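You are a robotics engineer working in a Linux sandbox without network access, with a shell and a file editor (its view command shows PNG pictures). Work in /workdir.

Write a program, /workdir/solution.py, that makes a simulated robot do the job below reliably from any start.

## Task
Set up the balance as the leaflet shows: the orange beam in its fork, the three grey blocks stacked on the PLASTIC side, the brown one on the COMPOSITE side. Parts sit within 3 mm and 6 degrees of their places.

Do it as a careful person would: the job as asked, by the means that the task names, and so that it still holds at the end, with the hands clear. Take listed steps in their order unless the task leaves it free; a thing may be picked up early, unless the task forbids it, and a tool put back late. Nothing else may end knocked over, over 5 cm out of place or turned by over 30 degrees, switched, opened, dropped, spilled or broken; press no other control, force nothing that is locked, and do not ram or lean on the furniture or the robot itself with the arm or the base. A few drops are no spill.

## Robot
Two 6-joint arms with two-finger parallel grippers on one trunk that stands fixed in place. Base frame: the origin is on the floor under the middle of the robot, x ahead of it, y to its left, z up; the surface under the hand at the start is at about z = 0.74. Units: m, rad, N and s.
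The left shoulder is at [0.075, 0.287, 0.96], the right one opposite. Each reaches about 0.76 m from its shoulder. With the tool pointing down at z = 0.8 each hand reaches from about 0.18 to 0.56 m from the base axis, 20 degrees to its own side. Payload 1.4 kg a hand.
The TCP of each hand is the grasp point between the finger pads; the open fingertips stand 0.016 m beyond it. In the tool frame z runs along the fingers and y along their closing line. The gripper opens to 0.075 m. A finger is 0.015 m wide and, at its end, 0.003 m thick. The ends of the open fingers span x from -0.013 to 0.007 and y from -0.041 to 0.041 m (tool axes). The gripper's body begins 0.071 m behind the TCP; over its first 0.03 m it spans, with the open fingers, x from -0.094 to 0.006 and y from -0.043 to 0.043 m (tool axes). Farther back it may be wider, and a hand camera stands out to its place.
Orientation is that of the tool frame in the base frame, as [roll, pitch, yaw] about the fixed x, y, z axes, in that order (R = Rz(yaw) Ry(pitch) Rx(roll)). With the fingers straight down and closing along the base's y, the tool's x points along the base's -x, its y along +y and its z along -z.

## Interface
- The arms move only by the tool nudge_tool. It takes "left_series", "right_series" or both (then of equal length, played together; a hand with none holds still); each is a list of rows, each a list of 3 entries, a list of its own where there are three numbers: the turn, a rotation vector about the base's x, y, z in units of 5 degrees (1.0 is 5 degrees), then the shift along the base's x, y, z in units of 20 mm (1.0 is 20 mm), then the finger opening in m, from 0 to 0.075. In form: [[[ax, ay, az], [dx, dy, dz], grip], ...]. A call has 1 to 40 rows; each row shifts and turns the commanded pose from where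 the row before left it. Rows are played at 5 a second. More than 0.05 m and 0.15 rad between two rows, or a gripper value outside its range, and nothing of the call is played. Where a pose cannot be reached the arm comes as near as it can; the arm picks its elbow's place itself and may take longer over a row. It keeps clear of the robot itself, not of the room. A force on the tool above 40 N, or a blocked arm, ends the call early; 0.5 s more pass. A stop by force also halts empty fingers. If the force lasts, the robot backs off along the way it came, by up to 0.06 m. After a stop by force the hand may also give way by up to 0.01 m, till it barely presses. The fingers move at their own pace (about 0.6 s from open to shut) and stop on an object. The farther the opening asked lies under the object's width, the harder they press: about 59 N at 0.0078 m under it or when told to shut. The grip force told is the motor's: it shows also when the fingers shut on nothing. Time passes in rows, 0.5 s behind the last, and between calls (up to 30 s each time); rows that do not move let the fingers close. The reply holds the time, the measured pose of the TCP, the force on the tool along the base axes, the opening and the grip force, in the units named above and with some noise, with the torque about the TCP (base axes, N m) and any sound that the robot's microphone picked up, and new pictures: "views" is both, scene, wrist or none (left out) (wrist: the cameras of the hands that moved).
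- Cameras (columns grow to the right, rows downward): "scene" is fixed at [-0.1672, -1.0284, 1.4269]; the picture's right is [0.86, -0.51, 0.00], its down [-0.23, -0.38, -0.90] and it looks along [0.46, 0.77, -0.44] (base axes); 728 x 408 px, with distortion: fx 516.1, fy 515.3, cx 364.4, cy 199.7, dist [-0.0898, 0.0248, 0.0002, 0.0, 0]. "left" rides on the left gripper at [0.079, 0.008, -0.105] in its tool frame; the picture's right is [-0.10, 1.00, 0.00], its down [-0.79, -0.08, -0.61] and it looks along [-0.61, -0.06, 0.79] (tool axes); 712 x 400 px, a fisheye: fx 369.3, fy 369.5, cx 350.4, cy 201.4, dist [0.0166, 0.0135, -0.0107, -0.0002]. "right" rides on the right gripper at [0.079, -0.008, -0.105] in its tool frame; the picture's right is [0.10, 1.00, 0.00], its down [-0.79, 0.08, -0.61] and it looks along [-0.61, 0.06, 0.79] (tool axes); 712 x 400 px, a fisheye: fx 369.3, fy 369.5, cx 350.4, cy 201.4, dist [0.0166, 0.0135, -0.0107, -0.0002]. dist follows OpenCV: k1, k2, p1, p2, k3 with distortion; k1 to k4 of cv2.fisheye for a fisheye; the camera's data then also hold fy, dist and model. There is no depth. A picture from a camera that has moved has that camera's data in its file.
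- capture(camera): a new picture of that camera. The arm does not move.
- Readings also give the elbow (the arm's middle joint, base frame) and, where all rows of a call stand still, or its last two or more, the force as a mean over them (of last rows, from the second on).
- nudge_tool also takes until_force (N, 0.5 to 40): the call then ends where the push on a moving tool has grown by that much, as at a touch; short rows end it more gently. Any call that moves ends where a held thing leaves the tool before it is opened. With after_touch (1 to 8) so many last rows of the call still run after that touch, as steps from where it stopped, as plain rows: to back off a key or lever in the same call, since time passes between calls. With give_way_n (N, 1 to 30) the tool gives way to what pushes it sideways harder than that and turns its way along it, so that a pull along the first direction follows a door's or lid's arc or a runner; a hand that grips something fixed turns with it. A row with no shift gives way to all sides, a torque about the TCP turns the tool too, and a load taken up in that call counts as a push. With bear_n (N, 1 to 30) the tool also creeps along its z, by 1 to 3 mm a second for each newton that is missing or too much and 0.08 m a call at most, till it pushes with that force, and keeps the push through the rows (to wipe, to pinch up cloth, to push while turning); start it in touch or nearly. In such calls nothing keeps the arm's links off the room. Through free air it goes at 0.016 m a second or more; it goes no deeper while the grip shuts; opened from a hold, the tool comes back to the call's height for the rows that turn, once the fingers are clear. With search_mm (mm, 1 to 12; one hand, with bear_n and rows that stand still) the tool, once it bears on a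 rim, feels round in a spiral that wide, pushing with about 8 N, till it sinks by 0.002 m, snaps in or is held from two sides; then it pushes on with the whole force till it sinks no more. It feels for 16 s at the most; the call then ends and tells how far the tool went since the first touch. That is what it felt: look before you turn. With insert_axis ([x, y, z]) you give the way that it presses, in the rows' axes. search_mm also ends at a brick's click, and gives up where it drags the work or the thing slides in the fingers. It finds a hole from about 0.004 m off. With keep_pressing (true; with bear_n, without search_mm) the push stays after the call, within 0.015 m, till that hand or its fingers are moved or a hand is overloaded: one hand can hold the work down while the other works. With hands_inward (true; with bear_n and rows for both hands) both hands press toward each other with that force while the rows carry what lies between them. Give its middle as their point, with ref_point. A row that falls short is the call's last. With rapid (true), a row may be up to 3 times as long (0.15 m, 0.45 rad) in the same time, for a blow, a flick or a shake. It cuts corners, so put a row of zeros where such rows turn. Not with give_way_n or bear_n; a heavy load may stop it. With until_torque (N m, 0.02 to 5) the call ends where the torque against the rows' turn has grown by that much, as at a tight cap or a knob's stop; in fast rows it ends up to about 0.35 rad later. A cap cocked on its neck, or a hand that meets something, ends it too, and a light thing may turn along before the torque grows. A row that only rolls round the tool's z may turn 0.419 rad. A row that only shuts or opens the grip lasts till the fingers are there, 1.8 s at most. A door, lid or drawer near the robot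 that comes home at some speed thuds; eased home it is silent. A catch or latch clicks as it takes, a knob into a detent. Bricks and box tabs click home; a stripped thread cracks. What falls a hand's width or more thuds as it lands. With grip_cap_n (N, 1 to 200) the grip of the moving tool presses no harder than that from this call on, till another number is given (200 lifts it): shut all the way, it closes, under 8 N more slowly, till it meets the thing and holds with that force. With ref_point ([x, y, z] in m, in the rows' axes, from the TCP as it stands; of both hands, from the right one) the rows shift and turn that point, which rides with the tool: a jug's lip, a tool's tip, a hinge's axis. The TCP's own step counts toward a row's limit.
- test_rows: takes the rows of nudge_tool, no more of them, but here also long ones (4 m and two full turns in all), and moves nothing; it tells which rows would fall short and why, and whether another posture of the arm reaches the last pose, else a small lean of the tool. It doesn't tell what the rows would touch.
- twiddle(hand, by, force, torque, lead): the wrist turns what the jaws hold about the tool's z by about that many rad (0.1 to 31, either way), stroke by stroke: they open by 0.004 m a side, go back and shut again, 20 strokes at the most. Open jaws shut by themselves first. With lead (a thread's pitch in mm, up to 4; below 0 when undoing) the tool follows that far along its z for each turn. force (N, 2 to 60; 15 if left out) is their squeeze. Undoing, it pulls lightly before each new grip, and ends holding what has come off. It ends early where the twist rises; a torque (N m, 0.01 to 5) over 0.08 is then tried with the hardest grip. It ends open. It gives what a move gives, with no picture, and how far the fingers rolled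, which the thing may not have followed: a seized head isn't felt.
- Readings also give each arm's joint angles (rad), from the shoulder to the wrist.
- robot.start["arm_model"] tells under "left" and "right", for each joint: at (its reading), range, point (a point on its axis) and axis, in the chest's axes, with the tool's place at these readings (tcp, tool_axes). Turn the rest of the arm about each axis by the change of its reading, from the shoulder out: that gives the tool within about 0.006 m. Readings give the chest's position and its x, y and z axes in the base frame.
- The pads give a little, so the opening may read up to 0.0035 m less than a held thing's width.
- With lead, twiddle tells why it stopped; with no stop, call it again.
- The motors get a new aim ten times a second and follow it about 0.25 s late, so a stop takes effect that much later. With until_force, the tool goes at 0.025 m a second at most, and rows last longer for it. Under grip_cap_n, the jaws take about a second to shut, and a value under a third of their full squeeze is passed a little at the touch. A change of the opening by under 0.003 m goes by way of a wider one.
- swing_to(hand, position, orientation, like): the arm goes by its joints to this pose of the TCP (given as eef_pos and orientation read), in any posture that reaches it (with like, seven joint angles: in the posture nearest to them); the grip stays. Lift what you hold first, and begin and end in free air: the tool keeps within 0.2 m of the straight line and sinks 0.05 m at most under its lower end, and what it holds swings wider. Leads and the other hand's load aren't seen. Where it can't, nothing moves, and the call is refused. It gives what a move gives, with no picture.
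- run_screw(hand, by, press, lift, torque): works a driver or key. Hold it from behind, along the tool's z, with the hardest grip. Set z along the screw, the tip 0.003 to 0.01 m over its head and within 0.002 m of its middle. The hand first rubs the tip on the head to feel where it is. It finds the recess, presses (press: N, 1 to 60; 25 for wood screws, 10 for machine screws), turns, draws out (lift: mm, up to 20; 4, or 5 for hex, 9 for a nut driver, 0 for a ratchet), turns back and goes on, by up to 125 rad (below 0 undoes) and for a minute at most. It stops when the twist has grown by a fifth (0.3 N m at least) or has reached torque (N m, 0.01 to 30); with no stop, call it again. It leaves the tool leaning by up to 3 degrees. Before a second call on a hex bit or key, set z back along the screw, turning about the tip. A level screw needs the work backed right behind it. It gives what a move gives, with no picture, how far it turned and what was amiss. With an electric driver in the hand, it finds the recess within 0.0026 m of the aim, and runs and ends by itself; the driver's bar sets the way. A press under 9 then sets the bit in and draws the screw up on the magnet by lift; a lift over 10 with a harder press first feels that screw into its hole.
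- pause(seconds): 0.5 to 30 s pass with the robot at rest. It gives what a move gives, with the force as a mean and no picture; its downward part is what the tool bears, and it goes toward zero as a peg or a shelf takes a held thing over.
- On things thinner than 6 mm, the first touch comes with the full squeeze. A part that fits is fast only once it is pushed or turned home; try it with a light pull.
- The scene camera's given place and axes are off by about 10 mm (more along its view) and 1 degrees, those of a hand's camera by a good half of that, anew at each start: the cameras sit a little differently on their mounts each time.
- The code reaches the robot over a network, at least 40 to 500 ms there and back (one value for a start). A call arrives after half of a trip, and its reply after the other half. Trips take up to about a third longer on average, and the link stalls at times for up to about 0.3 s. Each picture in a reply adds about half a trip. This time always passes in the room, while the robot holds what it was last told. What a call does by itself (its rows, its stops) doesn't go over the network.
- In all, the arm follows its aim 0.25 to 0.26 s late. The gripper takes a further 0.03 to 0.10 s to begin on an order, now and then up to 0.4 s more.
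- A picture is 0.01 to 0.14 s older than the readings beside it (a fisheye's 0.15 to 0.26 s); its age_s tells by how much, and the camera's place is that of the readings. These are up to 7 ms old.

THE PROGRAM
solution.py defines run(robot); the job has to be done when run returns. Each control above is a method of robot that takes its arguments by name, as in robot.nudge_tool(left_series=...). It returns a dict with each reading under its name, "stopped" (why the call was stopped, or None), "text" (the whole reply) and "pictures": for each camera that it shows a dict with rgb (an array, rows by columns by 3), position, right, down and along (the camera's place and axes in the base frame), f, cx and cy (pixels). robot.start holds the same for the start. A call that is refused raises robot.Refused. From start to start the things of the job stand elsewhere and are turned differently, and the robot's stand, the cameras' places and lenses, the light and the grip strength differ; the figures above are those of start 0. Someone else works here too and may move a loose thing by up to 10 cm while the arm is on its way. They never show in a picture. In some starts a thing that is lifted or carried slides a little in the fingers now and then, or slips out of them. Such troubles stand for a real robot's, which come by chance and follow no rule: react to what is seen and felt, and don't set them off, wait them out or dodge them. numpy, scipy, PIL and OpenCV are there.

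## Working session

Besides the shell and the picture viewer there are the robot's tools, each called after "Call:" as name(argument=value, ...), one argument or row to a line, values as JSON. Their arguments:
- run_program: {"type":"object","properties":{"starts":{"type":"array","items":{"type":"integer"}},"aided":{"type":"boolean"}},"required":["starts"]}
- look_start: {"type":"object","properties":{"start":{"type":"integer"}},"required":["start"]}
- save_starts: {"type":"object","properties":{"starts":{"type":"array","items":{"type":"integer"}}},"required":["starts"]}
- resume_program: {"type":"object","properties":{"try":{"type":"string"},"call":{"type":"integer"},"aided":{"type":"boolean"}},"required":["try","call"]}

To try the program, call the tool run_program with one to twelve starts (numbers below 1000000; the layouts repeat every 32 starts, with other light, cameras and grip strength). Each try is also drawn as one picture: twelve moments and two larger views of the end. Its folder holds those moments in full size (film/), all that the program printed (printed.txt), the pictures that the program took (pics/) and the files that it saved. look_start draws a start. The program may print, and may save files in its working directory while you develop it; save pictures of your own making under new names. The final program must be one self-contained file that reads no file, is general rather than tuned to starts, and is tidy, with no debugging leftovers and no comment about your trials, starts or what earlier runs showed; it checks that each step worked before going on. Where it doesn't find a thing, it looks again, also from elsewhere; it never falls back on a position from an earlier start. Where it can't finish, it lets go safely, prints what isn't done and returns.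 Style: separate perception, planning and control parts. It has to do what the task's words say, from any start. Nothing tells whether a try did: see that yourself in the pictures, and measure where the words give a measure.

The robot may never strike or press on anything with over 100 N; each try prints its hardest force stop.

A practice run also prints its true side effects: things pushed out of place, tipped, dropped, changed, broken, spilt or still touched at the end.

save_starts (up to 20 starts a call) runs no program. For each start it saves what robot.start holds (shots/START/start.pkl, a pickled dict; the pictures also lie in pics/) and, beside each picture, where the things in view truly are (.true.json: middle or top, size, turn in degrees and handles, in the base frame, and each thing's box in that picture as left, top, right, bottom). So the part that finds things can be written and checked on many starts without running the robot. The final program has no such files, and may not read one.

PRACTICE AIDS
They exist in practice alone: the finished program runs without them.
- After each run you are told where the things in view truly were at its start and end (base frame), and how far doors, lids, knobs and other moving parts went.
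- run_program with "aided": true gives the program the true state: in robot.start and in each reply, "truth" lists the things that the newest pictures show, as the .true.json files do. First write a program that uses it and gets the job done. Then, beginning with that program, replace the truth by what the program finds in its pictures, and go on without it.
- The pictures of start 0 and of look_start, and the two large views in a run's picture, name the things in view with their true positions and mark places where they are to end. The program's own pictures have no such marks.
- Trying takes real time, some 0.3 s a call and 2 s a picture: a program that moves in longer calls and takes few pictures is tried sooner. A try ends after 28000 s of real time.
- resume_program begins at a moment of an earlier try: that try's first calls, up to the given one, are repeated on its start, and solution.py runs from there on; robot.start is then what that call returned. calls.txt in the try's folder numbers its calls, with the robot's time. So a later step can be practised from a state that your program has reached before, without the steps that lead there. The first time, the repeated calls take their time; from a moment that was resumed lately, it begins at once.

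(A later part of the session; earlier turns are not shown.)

Call:
run_program(
  starts=[0,3,8,10,13,17,20,21,23,25,28,31],
  aided=true,
)

```text
start 0: the program ran to its end; ended at 54 s after 35 calls; force stops 0; side effects: none; picture: runs/011_start0/film.png
truly, at the start (base frame, m): orange beam middle [0.529, 0.431, 0.781], turned -164.0 degrees; plastic block middle [0.392, 0.015, 0.75], turned 25.0 degrees; plastic block middle [0.405, -0.225, 0.75], turned -157.0 degrees; plastic block middle [0.386, 0.178, 0.75], turned -74.0 degrees; composite block middle [0.431, -0.35, 0.75], turned 138.0 degrees; balance leaflet middle [0.646, -0.245, 0.873], turned -90.0 degrees; balance stand middle [0.527, 0.14, 0.796], turned -90.0 degrees
truly, at the end (base frame, m): orange beam middle [0.529, 0.431, 0.781], turned -164.0 degrees; plastic block middle [0.392, 0.015, 0.75], turned 25.0 degrees; plastic block middle [0.405, -0.225, 0.75], turned -157.0 degrees; plastic block middle [0.386, 0.178, 0.75], turned -74.0 degrees; composite block middle [0.431, -0.35, 0.75], turned 138.0 degrees; balance stand middle [0.527, 0.14, 0.796], turned -90.0 degrees; balance leaflet middle [0.646, -0.245, 0.873], turned -90.0 degrees
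truly, parts that move: vice jaw slides from 0 (shut) to 80 (open) mm: -0 at the start, -0 to -0 on the way, -0 at the end; vice screw bar turns from 0 (shut) to 200 (open) degrees: -0 at the start, -0 to -0 on the way, -0 at the end

left_joint angles: [0.501, 0.951, 0.0, 0.461, 1.461, 1.466
far time_s: 37.7
left_eef_pos: [0.4831, 0.0212, 0.9634]
left_orientation: [3.128, 0.323, 2.174]
left_wrist_force: [-1.4, 2.3, -0.2]
left_moment: [0.03, -0.04, -0.08]
left_width: 0.0745
left_finger_force: 0.0
left_joint angles: [0.579, 1.031, 0.0, 0.33, 1.477, 1.463, -0.37]
left_elbow: [0.2632, 0.168, 1.
far time_s: 38.8
left_eef_pos: [0.4834, 0.021, 0.9679]
left_orientation: [3.124, 0.332, 2.173]
left_wrist_force: [-1.1, 1.3, -0.7]
left_moment: [0.01, -0.04, -0.08]
left_width: 0.0745
left_finger_force: 0.1
left_joint angles: [0.579, 1.042, 0.0, 0.29, 1.497, 1.463, -0.37]
left_elbow: [0.2704, 0.1646, 1.
far time_s: 45.2
left_eef_pos: [0.4429, 0.1036, 0.843]
left_orientation: [-3.136, 0.332, -2.695]
left_wrist_force: [-0.4, -1.7, 1.6]
left_mean force: [0.97, -1.27, 1.85]
left_moment: [0.01, 0.06, -0.03]
left_width: 0.0745
left_finger_force: 0.0
left_joint angles: [0.497, 0.611, 0.0, 1.56, 0.766, 1.834, 
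far time_s: 48.1
left_eef_pos: [0.4407, 0.1066, 0.9575]
left_orientation: [3.117, 0.311, -2.702]
left_wrist_force: [0.5, 0.1, -2.8]
left_mean force: [-0.89, 0.58, -2.84]
left_moment: [-0.05, -0.02, -0.01]
left_width: 0.0745
left_finger_force: 0.0
left_joint angles: [0.492, 0.564, 0.0, 1.173, 1.237, 1.83
far time_s: 50.3
left_eef_pos: [0.4523, 0.2117, 0.9892]
left_orientation: [2.986, 0.171, -2.82]
left_wrist_force: [-1.3, 0.1, 0.0]
left_moment: [0.02, -0.02, 0.07]
left_width: 0.0745
left_finger_force: 0.0
left_joint angles: [0.255, 0.653, 0.0, 0.908, 1.524, 1.794, 0.583]
left_elbow: [0.2334, 0.2554, 1.
far time_s: 51.9
left_eef_pos: [0.4523, 0.2117, 0.9891]
left_orientation: [2.985, 0.171, -2.82]
left_wrist_force: [-4.1, 1.1, -2.1]
left_moment: [0.06, -0.03, 0.02]
left_width: 0.0745
left_finger_force: 0.1
left_joint angles: [0.255, 0.653, 0.0, 0.908, 1.524, 1.794, 0.583]
left_elbow: [0.2334, 0.2554, 1
far time_s: 52.9
left_eef_pos: [0.4523, 0.2118, 0.9891]
left_orientation: [2.986, 0.171, -2.82]
left_wrist_force: [-4.0, 0.3, -1.4]
left_moment: [0.05, -0.05, 0.05]
left_width: 0.0745
left_finger_force: 0.0
left_joint angles: [0.255, 0.653, 0.0, 0.908, 1.524, 1.794, 0.583]
left_elbow: [0.2334, 0.2554, 1
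far time_s: 54.1
left_eef_pos: [0.4523, 0.2118, 0.9891]
left_orientation: [2.986, 0.171, -2.82]
left_wrist_force: [-3.6, -0.2, -1.8]
left_moment: [0.04, -0.05, 0.04]
left_width: 0.0745
left_finger_force: 0.0
left_joint angles: [0.253, 0.653, 0.0, 0.906, 1.524, 1.794, 0.583]
left_elbow: [0.2334, 0.2554,

start 3: the program ran to its end; ended at 66 s after 41 calls; force stops 0; side effects: none; picture: runs/011_start3/film.png
truly, at the start (base frame, m): orange beam middle [0.475, 0.303, 0.781], turned -47.0 degrees; plastic block middle [0.426, -0.354, 0.75], turned 169.0 degrees; plastic block middle [0.327, -0.203, 0.75], turned 133.0 degrees; plastic block middle [0.314, 0.025, 0.75], turned -107.0 degrees; composite block middle [0.373, -0.553, 0.75], turned 81.0 degrees; balance stand middle [0.477, -0.06, 0.796], turned -90.0 degrees; balance leaflet middle [0.596, -0.445, 0.873], turned -90.0 degrees
truly, at the end (base frame, m): orange beam middle [0.475, 0.303, 0.781], turned -47.0 degrees; plastic block middle [0.426, -0.354, 0.75], turned 169.0 degrees; plastic block middle [0.327, -0.203, 0.75], turned 133.0 degrees; plastic block middle [0.314, 0.025, 0.75], turned -107.0 degrees; composite block middle [0.373, -0.553, 0.75], turned 81.0 degrees; balance stand middle [0.477, -0.06, 0.796], turned -90.0 degrees
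left_joint angles: [0.049, 0.321, 0.0, 1.255, 1.513, 1.826,
far time_s: 44.7
left_eef_pos: [0.387, 0.2998, 1.0262]
left_orientation: [2.97, 0.197, -2.547]
left_wrist_force: [-4.7, 0.2, -3.6]
left_mean force: [-4.35, 0.11, -3.01]
left_moment: [-0.01, -0.16, 0.05]
left_width: 0.0748
left_finger_force: 0.1
left_joint angles: [0.049, 0.321, 0.0, 1.253, 1.513, 1.826,
far time_s: 49.1
left_eef_pos: [0.3872, 0.3002, 1.0264]
left_orientation: [2.971, 0.197, -2.545]
left_wrist_force: [-4.6, -0.3, -2.6]
left_mean force: [-3.87, 0.51, -2.64]
left_moment: [-0.04, -0.1, 0.06]
left_width: 0.0748
left_finger_force: 0.1
left_joint angles: [0.049, 0.321, 0.0, 1.253, 1.513, 1.82
far time_s: 51.1
left_eef_pos: [0.3873, 0.3003, 1.0265]
left_orientation: [2.971, 0.197, -2.545]
left_wrist_force: [-3.1, 1.0, -2.2]
left_mean force: [-4.2, -0.12, -2.79]
left_moment: [-0.04, -0.09, 0.05]
left_width: 0.0748
left_finger_force: 0.1
left_joint angles: [0.049, 0.321, 0.0, 1.253, 1.513, 1.82
far time_s: 56.1
left_eef_pos: [0.3875, 0.3003, 1.0266]
left_orientation: [2.971, 0.199, -2.545]
left_wrist_force: [-3.3, 0.4, -1.9]
left_mean force: [-3.41, 0.33, -2.74]
left_moment: [-0.07, -0.08, 0.04]
left_width: 0.0748
left_finger_force: 0.0
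left_joint angles: [0.049, 0.321, 0.0, 1.251, 1.513, 1.82
far time_s: 59.3
left_eef_pos: [0.3876, 0.3003, 1.0266]
left_orientation: [2.971, 0.199, -2.545]
left_wrist_force: [-3.5, 0.2, -2.2]
left_mean force: [-3.2, 0.15, -2.6]
left_moment: [-0.03, -0.11, 0.03]
left_width: 0.0748
left_finger_force: 0.1
left_joint angles: [0.049, 0.321, 0.0, 1.251, 1.513, 1.826,
far time_s: 63.1
left_eef_pos: [0.3877, 0.3004, 1.0267]
left_orientation: [2.971, 0.199, -2.545]
left_wrist_force: [-2.9, -0.5, -2.5]
left_moment: [-0.08, -0.1, 0.08]
left_width: 0.0748
left_finger_force: 0.0
left_joint angles: [0.049, 0.323, 0.0, 1.25, 1.513, 1.826, 0.654]
left_elbow: [0.1612, 0.2947, 
far time_s: 64.3
left_eef_pos: [0.3877, 0.3001, 1.0268]
left_orientation: [2.971, 0.199, -2.545]
left_wrist_force: [-3.0, 0.7, -2.3]
left_moment: [0.0, -0.1, 0.03]
left_width: 0.0748
left_finger_force: 0.0
left_joint angles: [0.049, 0.323, 0.0, 1.25, 1.513, 1.826, 0.654]
left_elbow: [0.1612, 0.2947, 1.2
far time_s: 65.5
left_eef_pos: [0.3877, 0.3001, 1.0268]
left_orientation: [2.971, 0.199, -2.545]
left_wrist_force: [-2.7, 0.7, -2.2]
left_moment: [0.01, -0.13, 0.02]
left_width: 0.0748
left_finger_force: 0.1
left_joint angles: [0.049, 0.323, 0.0, 1.25, 1.513, 1.826, 0.654]
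left_elbow: [0.1612, 0.2947, 1

start 8: the program ran to its end; ended at 77 s after 44 calls; force stops 0; side effects: none; picture: runs/011_start8/film.png
truly, at the start (base frame, m): orange beam middle [0.34, 0.248, 0.781], turned 88.0 degrees; plastic block middle [0.332, -0.147, 0.75], turned -33.0 degrees; plastic block middle [0.371, -0.388, 0.75], turned -16.0 degrees; plastic block middle [0.332, 0.024, 0.75], turned -40.0 degrees; composite block middle [0.369, -0.274, 0.75], turned -46.0 degrees; balance stand middle [0.477, 0.04, 0.796], turned -90.0 degrees; balance leaflet middle [0.596, -0.345, 0.873], turned -90.0 degrees
truly, at the end (base frame, m): orange beam middle [0.34, 0.248, 0.781], turned 88.0 degrees; plastic block middle [0.332, -0.147, 0.75], turned -33.0 degrees; plastic block middle [0.371, -0.388, 0.75], turned -16.0 degrees; plastic block middle [0.332, 0.024, 0.75], turned -40.0 degrees; composite block middle [0.369, -0.274, 0.75], turned -46.0 degrees; balance leaflet middle [0.596, -0.345, 0.873], turned -90.0 degrees; balance stand middle [0.477, 0.04, 0.796], turned -90.0 degrees
truly, parts that move: vice jaw slides from 0 (shut) to 80 (open) mm: -0 at the start, -0 to -0 on the way, -0 at the end
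 1.386, 1.522, 1.845, 1.021]
left_elbow: [0.1348, 0.2676, 1
far time_s: 49.5
left_eef_pos: [0.3404, 0.1771, 1.0197]
left_orientation: [2.993, 0.232, -2.581]
left_wrist_force: [-4.0, 0.6, -0.9]
left_moment: [0.0, -0.06, 0.04]
left_width: 0.075
left_finger_force: 0.0
left_joint angles: [0.443, 0.237, 0.0, 1.386, 1.522, 1.845, 1.021]
left_elbow: [0.1348, 0.2676, 1.
far time_s: 54.9
left_eef_pos: [0.3406, 0.1772, 1.0198]
left_orientation: [2.993, 0.232, -2.581]
left_wrist_force: [-2.9, 0.7, -3.1]
left_mean force: [-2.85, 0.64, -2.09]
left_moment: [0.04, -0.07, 0.06]
left_width: 0.075
left_finger_force: 0.0
left_joint angles: [0.442, 0.237, 0.0, 1.386, 1.522, 1.845,
far time_s: 58.0
left_eef_pos: [0.3408, 0.1769, 1.0199]
left_orientation: [2.993, 0.232, -2.581]
left_wrist_force: [-2.8, 1.0, -1.7]
left_mean force: [-2.88, 0.98, -1.83]
left_moment: [0.05, -0.06, 0.03]
left_width: 0.075
left_finger_force: 0.0
left_joint angles: [0.442, 0.237, 0.0, 1.384, 1.522, 1.845,
far time_s: 62.7
left_eef_pos: [0.341, 0.1769, 1.02]
left_orientation: [2.995, 0.232, -2.581]
left_wrist_force: [-2.2, 0.7, -1.7]
left_mean force: [-2.66, 0.56, -1.54]
left_moment: [-0.01, -0.03, 0.06]
left_width: 0.075
left_finger_force: 0.0
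left_joint angles: [0.442, 0.237, 0.0, 1.384, 1.522, 1.845, 1
far time_s: 65.6
left_eef_pos: [0.3411, 0.177, 1.02]
left_orientation: [2.995, 0.232, -2.58]
left_wrist_force: [-2.2, 0.6, -1.4]
left_mean force: [-2.76, 0.96, -1.12]
left_moment: [0.0, -0.06, 0.02]
left_width: 0.075
left_finger_force: 0.1
left_joint angles: [0.442, 0.237, 0.0, 1.384, 1.522, 1.845, 1.01
far time_s: 71.6
left_eef_pos: [0.3412, 0.177, 1.0201]
left_orientation: [2.995, 0.232, -2.58]
left_wrist_force: [-2.4, 1.0, -1.3]
left_mean force: [-2.23, 0.48, -1.18]
left_moment: [0.05, -0.05, 0.0]
left_width: 0.075
left_finger_force: 0.1
left_joint angles: [0.442, 0.239, 0.0, 1.382, 1.522, 1.845, 1.
far time_s: 74.7
left_eef_pos: [0.3413, 0.177, 1.0201]
left_orientation: [2.995, 0.232, -2.58]
left_wrist_force: [-2.3, 1.9, -0.9]
left_mean force: [-2.38, 0.85, -1.2]
left_moment: [-0.02, -0.05, 0.06]
left_width: 0.075
left_finger_force: 0.0
left_joint angles: [0.442, 0.239, 0.0, 1.382, 1.522, 1.845, 1
far time_s: 76.6
left_eef_pos: [0.3413, 0.177, 1.0201]
left_orientation: [2.995, 0.232, -2.58]
left_wrist_force: [-2.0, 0.4, -0.8]
left_moment: [0.01, -0.07, 0.0]
left_width: 0.075
left_finger_force: 0.1
left_joint angles: [0.44, 0.239, 0.0, 1.382, 1.522, 1.845, 1.019]
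left_elbow: [0.1327, 0.2665, 1.217

start 10: the program ran to its end; ended at 56 s after 35 calls; force stops 0; side effects: none; picture: runs/011_start10/film.png
truly, at the start (base frame, m): orange beam middle [0.543, 0.472, 0.781], turned -66.0 degrees; plastic block middle [0.501, -0.165, 0.75], turned 126.0 degrees; plastic block middle [0.53, -0.275, 0.75], turned -131.0 degrees; plastic block middle [0.492, 0.134, 0.75], turned 80.0 degrees; composite block middle [0.499, 0.013, 0.75], turned -64.0 degrees; balance stand middle [0.627, 0.09, 0.796], turned -90.0 degrees
truly, at the end (base frame, m): orange beam middle [0.543, 0.472, 0.781], turned -66.0 degrees; plastic block middle [0.501, -0.165, 0.75], turned 126.0 degrees; plastic block middle [0.53, -0.275, 0.75], turned -131.0 degrees; plastic block middle [0.492, 0.134, 0.75], turned 80.0 degrees; composite block middle [0.499, 0.013, 0.75], turned -64.0 degrees; balance leaflet middle [0.735, -0.299, 0.873], turned -90.0 degrees; balance stand middle [0.627, 0.09, 0.796], turned -90.0 degrees
truly, parts that move: vice jaw slides from 0 (shut) to 80 (open) mm: -0 at the start, -0 to -0 on the way, -0 at the end; vice screw bar turns from 0 (shut) to 200 (open) degrees: -0 at the start, -0 to -0 on the way, -0 at the end
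left_joint angles: [0.457, 0.469, 0.0, 1.204, 1.285, 1.696,
far time_s: 39.0
left_eef_pos: [0.372, 0.2942, 1.0178]
left_orientation: [3.007, 0.012, -3.129]
left_wrist_force: [5.5, -1.2, 2.8]
left_moment: [0.03, -0.06, 0.02]
left_width: 0.0747
left_finger_force: 0.1
left_joint angles: [0.079, 0.339, 0.0, 1.281, 1.522, 1.707, 0.091]
left_elbow: [0.1672, 0.2922, 1.
far time_s: 44.3
left_eef_pos: [0.3711, 0.2946, 1.0175]
left_orientation: [3.007, 0.01, -3.129]
left_wrist_force: [4.2, -1.6, 0.9]
left_mean force: [4.04, -1.28, 2.01]
left_moment: [-0.02, -0.03, 0.0]
left_width: 0.0747
left_finger_force: 0.1
left_joint angles: [0.077, 0.337, 0.0, 1.286, 1.522, 1.707, 0
far time_s: 47.5
left_eef_pos: [0.371, 0.2947, 1.0175]
left_orientation: [3.007, 0.009, -3.129]
left_wrist_force: [3.8, -1.7, 1.8]
left_mean force: [3.58, -0.71, 1.86]
left_moment: [0.06, -0.02, 0.03]
left_width: 0.0747
left_finger_force: 0.0
left_joint angles: [0.077, 0.337, 0.0, 1.286, 1.522, 1.707, 0
far time_s: 49.8
left_eef_pos: [0.3709, 0.2948, 1.0174]
left_orientation: [3.007, 0.009, -3.129]
left_wrist_force: [3.8, -2.1, 0.7]
left_moment: [0.04, -0.01, 0.03]
left_width: 0.0747
left_finger_force: 0.0
left_joint angles: [0.077, 0.335, 0.0, 1.286, 1.522, 1.707, 0.091]
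left_elbow: [0.1672, 0.2922, 1
far time_s: 51.1
left_eef_pos: [0.3708, 0.2948, 1.0174]
left_orientation: [3.007, 0.009, -3.129]
left_wrist_force: [3.0, -1.3, 1.1]
left_moment: [0.04, 0.0, 0.03]
left_width: 0.0747
left_finger_force: 0.0
left_joint angles: [0.077, 0.335, 0.0, 1.288, 1.522, 1.707, 0.089]
left_elbow: [0.1672, 0.2922, 1.2
far time_s: 52.2
left_eef_pos: [0.3708, 0.2948, 1.0175]
left_orientation: [3.007, 0.009, -3.129]
left_wrist_force: [3.3, -1.1, 1.8]
left_moment: [-0.01, -0.03, 0.03]
left_width: 0.0747
left_finger_force: 0.0
left_joint angles: [0.077, 0.335, 0.0, 1.288, 1.522, 1.707, 0.089]
left_elbow: [0.1672, 0.2922, 
far time_s: 53.4
left_eef_pos: [0.3707, 0.2949, 1.0175]
left_orientation: [3.007, 0.009, -3.129]
left_wrist_force: [3.4, -1.0, 2.6]
left_moment: [0.01, -0.01, 0.04]
left_width: 0.0747
left_finger_force: 0.1
left_joint angles: [0.077, 0.335, 0.0, 1.288, 1.522, 1.707, 0.089]
left_elbow: [0.1672, 0.2922, 1
far time_s: 55.9
left_eef_pos: [0.3707, 0.2949, 1.0175]
left_orientation: [3.007, 0.009, -3.129]
left_wrist_force: [3.7, -1.5, 0.6]
left_moment: [0.02, -0.05, 0.02]
left_width: 0.0747
left_finger_force: 0.0
left_joint angles: [0.077, 0.335, 0.0, 1.288, 1.522, 1.707, 0.089]
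left_elbow: [0.1672, 0.2922, 1

start 13: the program ran to its end; ended at 86 s after 47 calls; force stops 0; side effects: none; picture: runs/011_start13/film.png
truly, at the start (base frame, m): orange beam middle [0.462, 0.349, 0.781], turned 170.0 degrees; plastic block middle [0.34, -0.147, 0.75], turned -142.0 degrees; plastic block middle [0.34, -0.409, 0.75], turned -65.0 degrees; plastic block middle [0.31, 0.151, 0.75], turned -165.0 degrees; composite block middle [0.34, -0.279, 0.75], turned 110.0 degrees; balance stand middle [0.477, 0.04, 0.796], turned -90.0 degrees; balance leaflet middle [0.571, -0.348, 0.873], turned -89.0 degrees
truly, at the end (base frame, m): orange beam middle [0.462, 0.349, 0.781], turned 170.0 degrees; plastic block middle [0.34, -0.147, 0.75], turned -142.0 degrees; plastic block middle [0.34, -0.409, 0.75], turned -65.0 degrees; plastic block middle [0.31, 0.151, 0.75], turned -165.0 degrees; composite block middle [0.34, -0.279, 0.75], turned 110.0 degrees; balance leaflet middle [0.571, -0.348, 0.873], turned -89.0 degrees; balance stand middle [0.477, 0.04, 0.796], turned -90.0 degrees
truly, parts that move: vice jaw slides from 0 (shut) to 80 (open) mm: -0 at the start, -0 to -0 on the way, -0 at the end
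0.0, 0.93, 1.525, 1.972, 0.691]
left_elbow: [0.2218, 0.3559
far time_s: 66.2
left_eef_pos: [0.4249, 0.4659, 1.0021]
left_orientation: [2.871, 0.309, -2.15]
left_wrist_force: [-4.7, -2.2, -2.2]
left_moment: [-0.06, -0.05, -0.03]
left_width: 0.0751
left_finger_force: 0.0
left_joint angles: [-0.328, 0.614, 0.0, 0.93, 1.525, 1.972, 0.691]
left_elbow: [0.2218, 0.3559
far time_s: 67.5
left_eef_pos: [0.425, 0.466, 1.0021]
left_orientation: [2.871, 0.309, -2.15]
left_wrist_force: [-4.6, -1.7, -1.6]
left_moment: [-0.04, -0.04, -0.05]
left_width: 0.0751
left_finger_force: 0.0
left_joint angles: [-0.328, 0.614, 0.0, 0.93, 1.525, 1.972, 0.691]
left_elbow: [0.2218, 0.3559, 
far time_s: 69.0
left_eef_pos: [0.425, 0.4661, 1.0021]
left_orientation: [2.871, 0.309, -2.15]
left_wrist_force: [-4.5, -1.2, -1.9]
left_moment: [-0.06, -0.05, -0.05]
left_width: 0.0751
left_finger_force: 0.1
left_joint angles: [-0.328, 0.616, 0.0, 0.929, 1.525, 1.972, 0.691]
left_elbow: [0.2218, 0.3559
far time_s: 70.8
left_eef_pos: [0.425, 0.4662, 1.0022]
left_orientation: [2.871, 0.309, -2.15]
left_wrist_force: [-3.8, -1.0, -1.0]
left_moment: [-0.03, -0.05, -0.02]
left_width: 0.0751
left_finger_force: 0.0
left_joint angles: [-0.328, 0.616, 0.0, 0.929, 1.525, 1.972, 0.691]
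left_elbow: [0.2218, 0.3559
far time_s: 72.3
left_eef_pos: [0.425, 0.4662, 1.0022]
left_orientation: [2.871, 0.309, -2.15]
left_wrist_force: [-4.5, -2.0, -1.8]
left_moment: [-0.02, -0.04, 0.0]
left_width: 0.0751
left_finger_force: 0.0
left_joint angles: [-0.328, 0.616, 0.0, 0.929, 1.525, 1.972, 0.691]
left_elbow: [0.2218, 0.3559, 
far time_s: 81.0
left_eef_pos: [0.4251, 0.4664, 1.0022]
left_orientation: [2.871, 0.309, -2.148]
left_wrist_force: [-4.0, -0.8, -1.5]
left_mean force: [-3.16, -0.94, -1.38]
left_moment: [-0.04, -0.07, -0.01]
left_width: 0.0751
left_finger_force: 0.0
left_joint angles: [-0.33, 0.616, 0.0, 0.929, 1.525, 1
far time_s: 84.6
left_eef_pos: [0.4251, 0.4665, 1.0022]
left_orientation: [2.871, 0.309, -2.148]
left_wrist_force: [-2.8, -0.9, -1.3]
left_mean force: [-3.14, -1.12, -1.39]
left_moment: [-0.01, 0.01, -0.03]
left_width: 0.0751
left_finger_force: 0.1
left_joint angles: [-0.33, 0.616, 0.0, 0.927, 1.525, 1.
far time_s: 86.3
left_eef_pos: [0.4251, 0.4666, 1.0021]
left_orientation: [2.871, 0.309, -2.148]
left_wrist_force: [-3.3, -0.2, -0.3]
left_moment: [-0.04, -0.04, -0.05]
left_width: 0.0751
left_finger_force: 0.2
left_joint angles: [-0.33, 0.616, 0.0, 0.927, 1.525, 1.974, 0.691]
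left_elbow: [0.2249, 0.356

start 17: the program ran to its end; ended at 57 s after 32 calls; force stops 1, the hardest at 40 N; side effects: none; picture: runs/011_start17/film.png
truly, at the start (base frame, m): orange beam middle [0.669, 0.408, 0.781], turned 139.0 degrees; plastic block middle [0.581, -0.42, 0.75], turned 37.0 degrees; plastic block middle [0.467, -0.429, 0.75], turned -141.0 degrees; plastic block middle [0.482, 0.068, 0.75], turned 31.0 degrees; composite block middle [0.552, -0.271, 0.75], turned 71.0 degrees; vice jaw middle [0.232, -0.68, 0.95], slid to -0.0 (shut 0.0, open 0.08); vice screw bar middle [0.158, -0.68, 0.926], turned to -0.0 degrees (shut 0.0, open 200.0); balance stand middle [0.627, 0.09, 0.796], turned -90.0 degrees
truly, at the end (base frame, m): orange beam middle [0.669, 0.408, 0.781], turned 139.0 degrees; plastic block middle [0.581, -0.42, 0.75], turned 37.0 degrees; plastic block middle [0.467, -0.429, 0.75], turned -141.0 degrees; plastic block middle [0.482, 0.068, 0.75], turned 31.0 degrees; composite block middle [0.552, -0.271, 0.75], turned 71.0 degrees; balance stand middle [0.627, 0.09, 0.796], turned -90.0 degrees; balance leaflet middle [0.746, -0.295, 0.873], turned -90.0 degrees
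truly, parts that move: vice jaw slides from 0 (shut) to 80 (open) mm: -0 at the start, -0 to -0 on the way, -0 at the end; vice screw bar turns from 0 (shut) to 200 (open) degrees: -0 at the start, -0 to -0 on the way, -0 at the end
 0.592, 1.473, 1.667, 0.232]
left_elbow: [0.2572, 0.2311, 1
far time_s: 40.5
left_eef_pos: [0.5123, 0.1907, 0.9996]
left_orientation: [3.117, 0.288, -3.094]
left_wrist_force: [-5.6, 1.4, -4.3]
left_moment: [-0.12, -0.4, -0.1]
left_width: 0.075
left_finger_force: 0.0
left_joint angles: [0.25, 0.806, 0.0, 0.597, 1.47, 1.677, 0.284]
left_elbow: [0.266, 0.2472, 1.14
far time_s: 42.8
left_eef_pos: [0.5138, 0.191, 1.0006]
left_orientation: [3.119, 0.293, -3.093]
left_wrist_force: [3.1, -1.1, 0.4]
left_moment: [-0.07, -0.37, -0.01]
left_width: 0.075
left_finger_force: 0.0
left_joint angles: [0.246, 0.81, 0.0, 0.586, 1.47, 1.677, 0.284]
left_elbow: [0.2629, 0.2492, 1.1
far time_s: 44.4
left_eef_pos: [0.5112, 0.1852, 0.9984]
left_orientation: [3.114, 0.284, -3.133]
left_wrist_force: [4.3, -0.7, 1.2]
left_moment: [-0.05, -0.31, 0.06]
left_width: 0.075
left_finger_force: 0.0
left_joint angles: [0.262, 0.81, 0.0, 0.595, 1.47, 1.674, 0.262]
left_elbow: [0.2642, 0.2466, 1.1
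far time_s: 46.8
left_eef_pos: [0.5133, 0.1844, 1.0044]
left_orientation: [3.119, 0.305, -3.131]
left_wrist_force: [-6.1, 1.8, -3.7]
left_moment: [-0.07, -0.42, 0.04]
left_width: 0.075
left_finger_force: 0.0
left_joint angles: [0.262, 0.805, 0.0, 0.579, 1.468, 1.674, 0.262]
left_elbow: [0.2597, 0.2435, 
far time_s: 48.6
left_eef_pos: [0.51, 0.1949, 0.9977]
left_orientation: [3.107, 0.274, -3.112]
left_wrist_force: [11.1, -3.1, 3.1]
left_moment: [-0.08, -0.28, -0.01]
left_width: 0.075
left_finger_force: 0.0
left_joint angles: [0.243, 0.803, 0.0, 0.609, 1.473, 1.677, 0.264]
left_elbow: [0.2651, 0.2471, 1
far time_s: 51.6
left_eef_pos: [0.5096, 0.1951, 0.9974]
left_orientation: [3.105, 0.272, -3.112]
left_wrist_force: [5.9, -1.8, 1.5]
left_moment: [-0.09, -0.32, -0.04]
left_width: 0.075
left_finger_force: 0.0
left_joint angles: [0.243, 0.803, 0.0, 0.611, 1.475, 1.677, 0.264]
left_elbow: [0.2651, 0.2471, 
far time_s: 55.0
left_eef_pos: [0.5112, 0.1943, 0.997]
left_orientation: [3.109, 0.279, -3.112]
left_wrist_force: [-2.8, -0.1, -1.0]
left_moment: [-0.03, -0.04, 0.0]
left_width: 0.075
left_finger_force: 0.2
left_joint angles: [0.244, 0.801, 0.0, 0.616, 1.464, 1.677, 0.264]
left_elbow: [0.2639, 0.2487, 1
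far time_s: 56.4
left_eef_pos: [0.5112, 0.1943, 0.997]
left_orientation: [3.109, 0.279, -3.112]
left_wrist_force: [-1.8, 0.4, -1.7]
left_moment: [-0.04, -0.05, 0.01]
left_width: 0.075
left_finger_force: 0.1
left_joint angles: [0.244, 0.801, 0.0, 0.616, 1.464, 1.677, 0.264]
left_elbow: [0.2639, 0.2487, 1

start 20: the program ran to its end; ended at 53 s after 32 calls; force stops 0; side effects: none; picture: runs/011_start20/film.png
truly, at the start (base frame, m): orange beam middle [0.723, 0.278, 0.781], turned 89.0 degrees; plastic block middle [0.499, -0.352, 0.75], turned -81.0 degrees; plastic block middle [0.51, -0.549, 0.75], turned -96.0 degrees; plastic block middle [0.482, -0.107, 0.75], turned -131.0 degrees; composite block middle [0.555, -0.438, 0.75], turned 76.0 degrees; vice jaw middle [0.232, -0.83, 0.95], slid to -0.0 (shut 0.0, open 0.08); vice screw bar middle [0.157, -0.83, 0.926], turned to -0.0 degrees (shut 0.0, open 200.0); balance stand middle [0.627, -0.06, 0.796], turned -90.0 degrees
truly, at the end (base frame, m): orange beam middle [0.723, 0.278, 0.781], turned 89.0 degrees; plastic block middle [0.499, -0.352, 0.75], turned -81.0 degrees; plastic block middle [0.51, -0.549, 0.75], turned -96.0 degrees; plastic block middle [0.482, -0.107, 0.75], turned -131.0 degrees; composite block middle [0.555, -0.438, 0.75], turned 76.0 degrees; balance stand middle [0.627, -0.06, 0.796], turned -90.0 degrees; balance leaflet middle [0.746, -0.445, 0.873], turned -90.0 degrees
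truly, parts that move: vice jaw slides from 0 (shut) to 80 (open) mm: -0 at the start, -0 to -0 on the way, -0 at the end; vice screw bar turns from 0 (shut) to 200 (open) degrees: -0 at the start, -0 to -0 on the way, -0 at the end
.0, 1.269, 1.529, 1.573, 0.222]
left_elbow: [0.1642, 0.2769
far time_s: 34.3
left_eef_pos: [0.3626, 0.2233, 1.0242]
left_orientation: [-3.138, 0.023, -3.138]
left_wrist_force: [-2.2, 0.2, -1.2]
left_moment: [0.01, -0.05, 0.01]
left_width: 0.0748
left_finger_force: 0.1
left_joint angles: [0.218, 0.323, 0.0, 1.269, 1.529, 1.573, 0.222]
left_elbow: [0.1642, 0.2769,
far time_s: 39.9
left_eef_pos: [0.363, 0.2233, 1.0242]
left_orientation: [-3.138, 0.023, -3.138]
left_wrist_force: [-2.8, 1.1, -1.1]
left_mean force: [-2.29, 0.1, -1.18]
left_moment: [-0.01, -0.02, 0.03]
left_width: 0.0748
left_finger_force: 0.0
left_joint angles: [0.218, 0.323, 0.0, 1.269, 1.529, 1.573
far time_s: 43.3
left_eef_pos: [0.3631, 0.2233, 1.0242]
left_orientation: [-3.14, 0.023, -3.138]
left_wrist_force: [-2.4, 0.6, -1.9]
left_mean force: [-2.39, -0.21, -0.86]
left_moment: [-0.01, -0.01, 0.06]
left_width: 0.0748
left_finger_force: 0.0
left_joint angles: [0.218, 0.323, 0.0, 1.267, 1.529, 1.5
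far time_s: 46.8
left_eef_pos: [0.3631, 0.2234, 1.0242]
left_orientation: [-3.14, 0.023, -3.138]
left_wrist_force: [-2.4, -0.8, -2.2]
left_moment: [0.01, 0.0, 0.08]
left_width: 0.0748
left_finger_force: 0.0
left_joint angles: [0.218, 0.323, 0.0, 1.267, 1.529, 1.573, 0.222]
left_elbow: [0.1642, 0.2769, 1
far time_s: 48.3
left_eef_pos: [0.3631, 0.2234, 1.0242]
left_orientation: [-3.14, 0.023, -3.138]
left_wrist_force: [-1.9, -0.1, -1.4]
left_moment: [-0.01, -0.04, 0.07]
left_width: 0.0748
left_finger_force: 0.0
left_joint angles: [0.218, 0.323, 0.0, 1.267, 1.529, 1.573, 0.222]
left_elbow: [0.1642, 0.2769
far time_s: 49.7
left_eef_pos: [0.3632, 0.2234, 1.0242]
left_orientation: [-3.14, 0.023, -3.138]
left_wrist_force: [-2.1, -0.8, -0.6]
left_moment: [0.01, -0.06, 0.05]
left_width: 0.0748
left_finger_force: 0.0
left_joint angles: [0.218, 0.323, 0.0, 1.267, 1.529, 1.573, 0.222]
left_elbow: [0.1642, 0.2769,
far time_s: 51.3
left_eef_pos: [0.3632, 0.2234, 1.0242]
left_orientation: [-3.14, 0.023, -3.138]
left_wrist_force: [-1.9, 0.5, -1.0]
left_moment: [-0.02, 0.0, 0.03]
left_width: 0.0748
left_finger_force: 0.1
left_joint angles: [0.218, 0.323, 0.0, 1.267, 1.529, 1.573, 0.222]
left_elbow: [0.1642, 0.2769, 1
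far time_s: 52.5
left_eef_pos: [0.3632, 0.2234, 1.0242]
left_orientation: [-3.14, 0.023, -3.138]
left_wrist_force: [-1.2, 0.3, -0.7]
left_moment: [-0.01, -0.01, 0.04]
left_width: 0.0748
left_finger_force: 0.0
left_joint angles: [0.218, 0.323, 0.0, 1.267, 1.529, 1.573, 0.222]
left_elbow: [0.1642, 0.2769,

start 21: the program ran to its end; ended at 67 s after 44 calls; force stops 0; side effects: none; picture: runs/011_start21/film.png
truly, at the start (base frame, m): orange beam middle [0.609, 0.302, 0.781], turned 10.0 degrees; plastic block middle [0.436, -0.038, 0.75], turned -123.0 degrees; plastic block middle [0.451, -0.371, 0.75], turned 104.0 degrees; plastic block middle [0.437, 0.088, 0.75], turned 14.0 degrees; composite block middle [0.455, -0.197, 0.75], turned -115.0 degrees; balance stand middle [0.577, 0.04, 0.796], turned -90.0 degrees; balance leaflet middle [0.644, -0.349, 0.873], turned -89.0 degrees
truly, at the end (base frame, m): orange beam middle [0.609, 0.302, 0.781], turned 10.0 degrees; plastic block middle [0.436, -0.038, 0.75], turned -123.0 degrees; plastic block middle [0.451, -0.371, 0.75], turned 104.0 degrees; plastic block middle [0.437, 0.088, 0.75], turned 14.0 degrees; composite block middle [0.455, -0.197, 0.75], turned -115.0 degrees; balance leaflet middle [0.644, -0.349, 0.873], turned -89.0 degrees; balance stand middle [0.577, 0.04, 0.796], turned -90.0 degrees
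truly, parts that move: vice jaw slides from 0 (shut) to 80 (open) mm: -0 at the start, -0 to -0 on the way, -0 at the end; vice screw bar turns from 0 (shut) to 200 (open) degrees: -0 at the start, -0 to -0 on the way, -0 at the end
 1.37, 1.525, 1.721, 0.34]
left_elbow: [0.1348, 0.3021, 1.2
far time_s: 52.1
left_eef_pos: [0.3473, 0.3166, 1.0349]
left_orientation: [3.014, 0.087, -2.78]
left_wrist_force: [4.9, -1.0, 1.9]
left_moment: [-0.02, -0.04, -0.02]
left_width: 0.0751
left_finger_force: 0.0
left_joint angles: [-0.023, 0.206, 0.0, 1.37, 1.525, 1.721, 0.34]
left_elbow: [0.1348, 0.3021, 1
far time_s: 57.5
left_eef_pos: [0.347, 0.3168, 1.0349]
left_orientation: [3.014, 0.087, -2.78]
left_wrist_force: [3.9, -1.4, 0.7]
left_mean force: [3.76, -0.58, 2.17]
left_moment: [-0.02, -0.06, -0.02]
left_width: 0.0751
left_finger_force: 0.0
left_joint angles: [-0.023, 0.206, 0.0, 1.37, 1.525, 1.721, 
far time_s: 60.3
left_eef_pos: [0.3469, 0.3169, 1.0349]
left_orientation: [3.012, 0.087, -2.781]
left_wrist_force: [3.9, -0.5, 2.1]
left_mean force: [3.12, -0.45, 1.71]
left_moment: [-0.06, -0.04, -0.03]
left_width: 0.0751
left_finger_force: 0.1
left_joint angles: [-0.023, 0.206, 0.0, 1.372, 1.525, 1.72
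far time_s: 62.2
left_eef_pos: [0.3468, 0.3169, 1.0349]
left_orientation: [3.012, 0.085, -2.781]
left_wrist_force: [3.6, -0.6, 1.4]
left_moment: [-0.03, -0.02, -0.04]
left_width: 0.0751
left_finger_force: 0.1
left_joint angles: [-0.023, 0.206, 0.0, 1.372, 1.525, 1.721, 0.342]
left_elbow: [0.1348, 0.3021
far time_s: 63.4
left_eef_pos: [0.3468, 0.3169, 1.0349]
left_orientation: [3.012, 0.085, -2.781]
left_wrist_force: [2.8, 0.5, 2.8]
left_moment: [-0.02, -0.04, -0.04]
left_width: 0.0751
left_finger_force: 0.1
left_joint angles: [-0.023, 0.206, 0.0, 1.372, 1.525, 1.721, 0.342]
left_elbow: [0.1348, 0.3021,
far time_s: 64.6
left_eef_pos: [0.3467, 0.317, 1.0349]
left_orientation: [3.013, 0.085, -2.779]
left_wrist_force: [3.7, 0.3, 1.4]
left_moment: [-0.03, -0.03, -0.07]
left_width: 0.0751
left_finger_force: 0.1
left_joint angles: [-0.023, 0.206, 0.0, 1.372, 1.525, 1.721, 0.342]
left_elbow: [0.1348, 0.3021, 
far time_s: 65.8
left_eef_pos: [0.3467, 0.317, 1.0349]
left_orientation: [3.013, 0.085, -2.779]
left_wrist_force: [3.3, -1.0, 0.8]
left_moment: [-0.05, -0.02, -0.05]
left_width: 0.0751
left_finger_force: 0.1
left_joint angles: [-0.023, 0.206, 0.0, 1.372, 1.525, 1.721, 0.342]
left_elbow: [0.1348, 0.3021,
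far time_s: 66.9
left_eef_pos: [0.3466, 0.317, 1.0349]
left_orientation: [3.013, 0.085, -2.779]
left_wrist_force: [4.0, -0.2, 1.1]
left_moment: [-0.08, -0.04, -0.08]
left_width: 0.0751
left_finger_force: 0.0
left_joint angles: [-0.023, 0.206, 0.0, 1.372, 1.525, 1.721, 0.342]
left_elbow: [0.1348, 0.3021,

start 23: the program ran to its end; ended at 54 s after 38 calls; force stops 0; side effects: none; picture: runs/011_start23/film.png
truly, at the start (base frame, m): orange beam middle [0.683, 0.532, 0.781], turned -68.0 degrees; plastic block middle [0.493, 0.032, 0.75], turned -119.0 degrees; plastic block middle [0.485, -0.341, 0.75], turned 29.0 degrees; plastic block middle [0.49, 0.209, 0.75], turned 144.0 degrees; composite block middle [0.554, -0.219, 0.75], turned 113.0 degrees; balance stand middle [0.627, 0.14, 0.796], turned -90.0 degrees
truly, at the end (base frame, m): orange beam middle [0.683, 0.532, 0.781], turned -68.0 degrees; plastic block middle [0.493, 0.032, 0.75], turned -119.0 degrees; plastic block middle [0.485, -0.341, 0.75], turned 29.0 degrees; plastic block middle [0.49, 0.209, 0.75], turned 144.0 degrees; composite block middle [0.554, -0.219, 0.75], turned 113.0 degrees; balance stand middle [0.627, 0.14, 0.796], turned -90.0 degrees; balance leaflet middle [0.733, -0.251, 0.873], turned -89.0 degrees
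truly, parts that move: vice jaw slides from 0 (shut) to 80 (open) mm: -0 at the start, -0 to -0 on the way, -0 at the end; vice screw bar turns from 0 (shut) to 200 (open) degrees: -0 at the start, -0 to -0 on the way, -0 at the end
 0.291, 1.386, 1.676, 0.18]
left_elbow: [0.286, 0.1949, 1.0
far time_s: 34.4
left_eef_pos: [0.5442, 0.0915, 0.9818]
left_orientation: [3.141, 0.443, 3.009]
left_wrist_force: [3.0, -1.2, -2.6]
left_moment: [-0.4, -0.85, -0.08]
left_width: 0.075
left_finger_force: 0.0
left_joint angles: [0.424, 0.99, 0.0, 0.354, 1.37, 1.693, 0.265]
left_elbow: [0.2785, 0.1997, 1.1
far time_s: 35.6
left_eef_pos: [0.5462, 0.0903, 0.9889]
left_orientation: [-3.133, 0.466, 3.013]
left_wrist_force: [-1.2, 0.4, -3.8]
left_moment: [-0.42, -0.98, -0.09]
left_width: 0.075
left_finger_force: 0.1
left_joint angles: [0.424, 0.986, 0.0, 0.337, 1.368, 1.693, 0.265]
left_elbow: [0.2777, 0.2015,
far time_s: 37.4
left_eef_pos: [0.5329, 0.119, 0.9866]
left_orientation: [3.122, 0.382, 2.958]
left_wrist_force: [9.5, -3.6, 0.5]
left_moment: [-0.23, -0.69, 0.05]
left_width: 0.075
left_finger_force: 0.0
left_joint angles: [0.38, 0.929, 0.0, 0.44, 1.403, 1.663, 0.183]
left_elbow: [0.2757, 0.2145, 1.117
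far time_s: 40.7
left_eef_pos: [0.5315, 0.12, 0.9871]
left_orientation: [3.121, 0.377, 2.958]
left_wrist_force: [5.4, -2.3, -0.6]
left_moment: [-0.27, -0.73, 0.08]
left_width: 0.075
left_finger_force: 0.0
left_joint angles: [0.379, 0.923, 0.0, 0.445, 1.405, 1.663, 0.183]
left_elbow: [0.2728, 0.2154, 1.1
far time_s: 41.9
left_eef_pos: [0.5315, 0.12, 0.9871]
left_orientation: [3.121, 0.377, 2.958]
left_wrist_force: [4.1, -2.4, -0.9]
left_moment: [-0.23, -0.73, 0.04]
left_width: 0.075
left_finger_force: 0.1
left_joint angles: [0.379, 0.923, 0.0, 0.447, 1.405, 1.663, 0.183]
left_elbow: [0.2728, 0.2154, 1.1
far time_s: 48.6
left_eef_pos: [0.5314, 0.1203, 0.9873]
left_orientation: [3.121, 0.377, 2.958]
left_wrist_force: [4.0, -1.1, -0.6]
left_mean force: [4.15, -1.95, -1.19]
left_moment: [-0.24, -0.71, 0.05]
left_width: 0.075
left_finger_force: 0.1
left_joint angles: [0.379, 0.923, 0.0, 0.447, 1.405, 1.663,
far time_s: 51.4
left_eef_pos: [0.5314, 0.1204, 0.9874]
left_orientation: [3.121, 0.377, 2.958]
left_wrist_force: [3.6, -1.5, -1.2]
left_mean force: [4.04, -2.12, -1.28]
left_moment: [-0.27, -0.74, 0.04]
left_width: 0.075
left_finger_force: 0.1
left_joint angles: [0.379, 0.922, 0.0, 0.447, 1.405, 1.662,
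far time_s: 53.7
left_eef_pos: [0.5313, 0.1204, 0.9874]
left_orientation: [3.121, 0.377, 2.958]
left_wrist_force: [3.1, -0.6, -1.0]
left_moment: [-0.3, -0.71, 0.06]
left_width: 0.075
left_finger_force: 0.0
left_joint angles: [0.379, 0.922, 0.0, 0.449, 1.405, 1.662, 0.183]
left_elbow: [0.2748, 0.2131, 1.

start 25: the program ran to its end; ended at 63 s after 38 calls; force stops 0; side effects: none; picture: runs/011_start25/film.png
truly, at the start (base frame, m): orange beam middle [0.7, 0.364, 0.781], turned -79.0 degrees; plastic block middle [0.579, -0.299, 0.75], turned 70.0 degrees; plastic block middle [0.537, -0.499, 0.75], turned -21.0 degrees; plastic block middle [0.495, 0.283, 0.75], turned 14.0 degrees; composite block middle [0.465, -0.095, 0.75], turned -119.0 degrees; balance stand middle [0.627, -0.01, 0.796], turned -90.0 degrees
truly, at the end (base frame, m): orange beam middle [0.7, 0.364, 0.781], turned -79.0 degrees; plastic block middle [0.579, -0.299, 0.75], turned 70.0 degrees; plastic block middle [0.537, -0.499, 0.75], turned -21.0 degrees; plastic block middle [0.495, 0.283, 0.75], turned 14.0 degrees; composite block middle [0.465, -0.095, 0.75], turned -119.0 degrees; balance stand middle [0.627, -0.01, 0.796], turned -90.0 degrees
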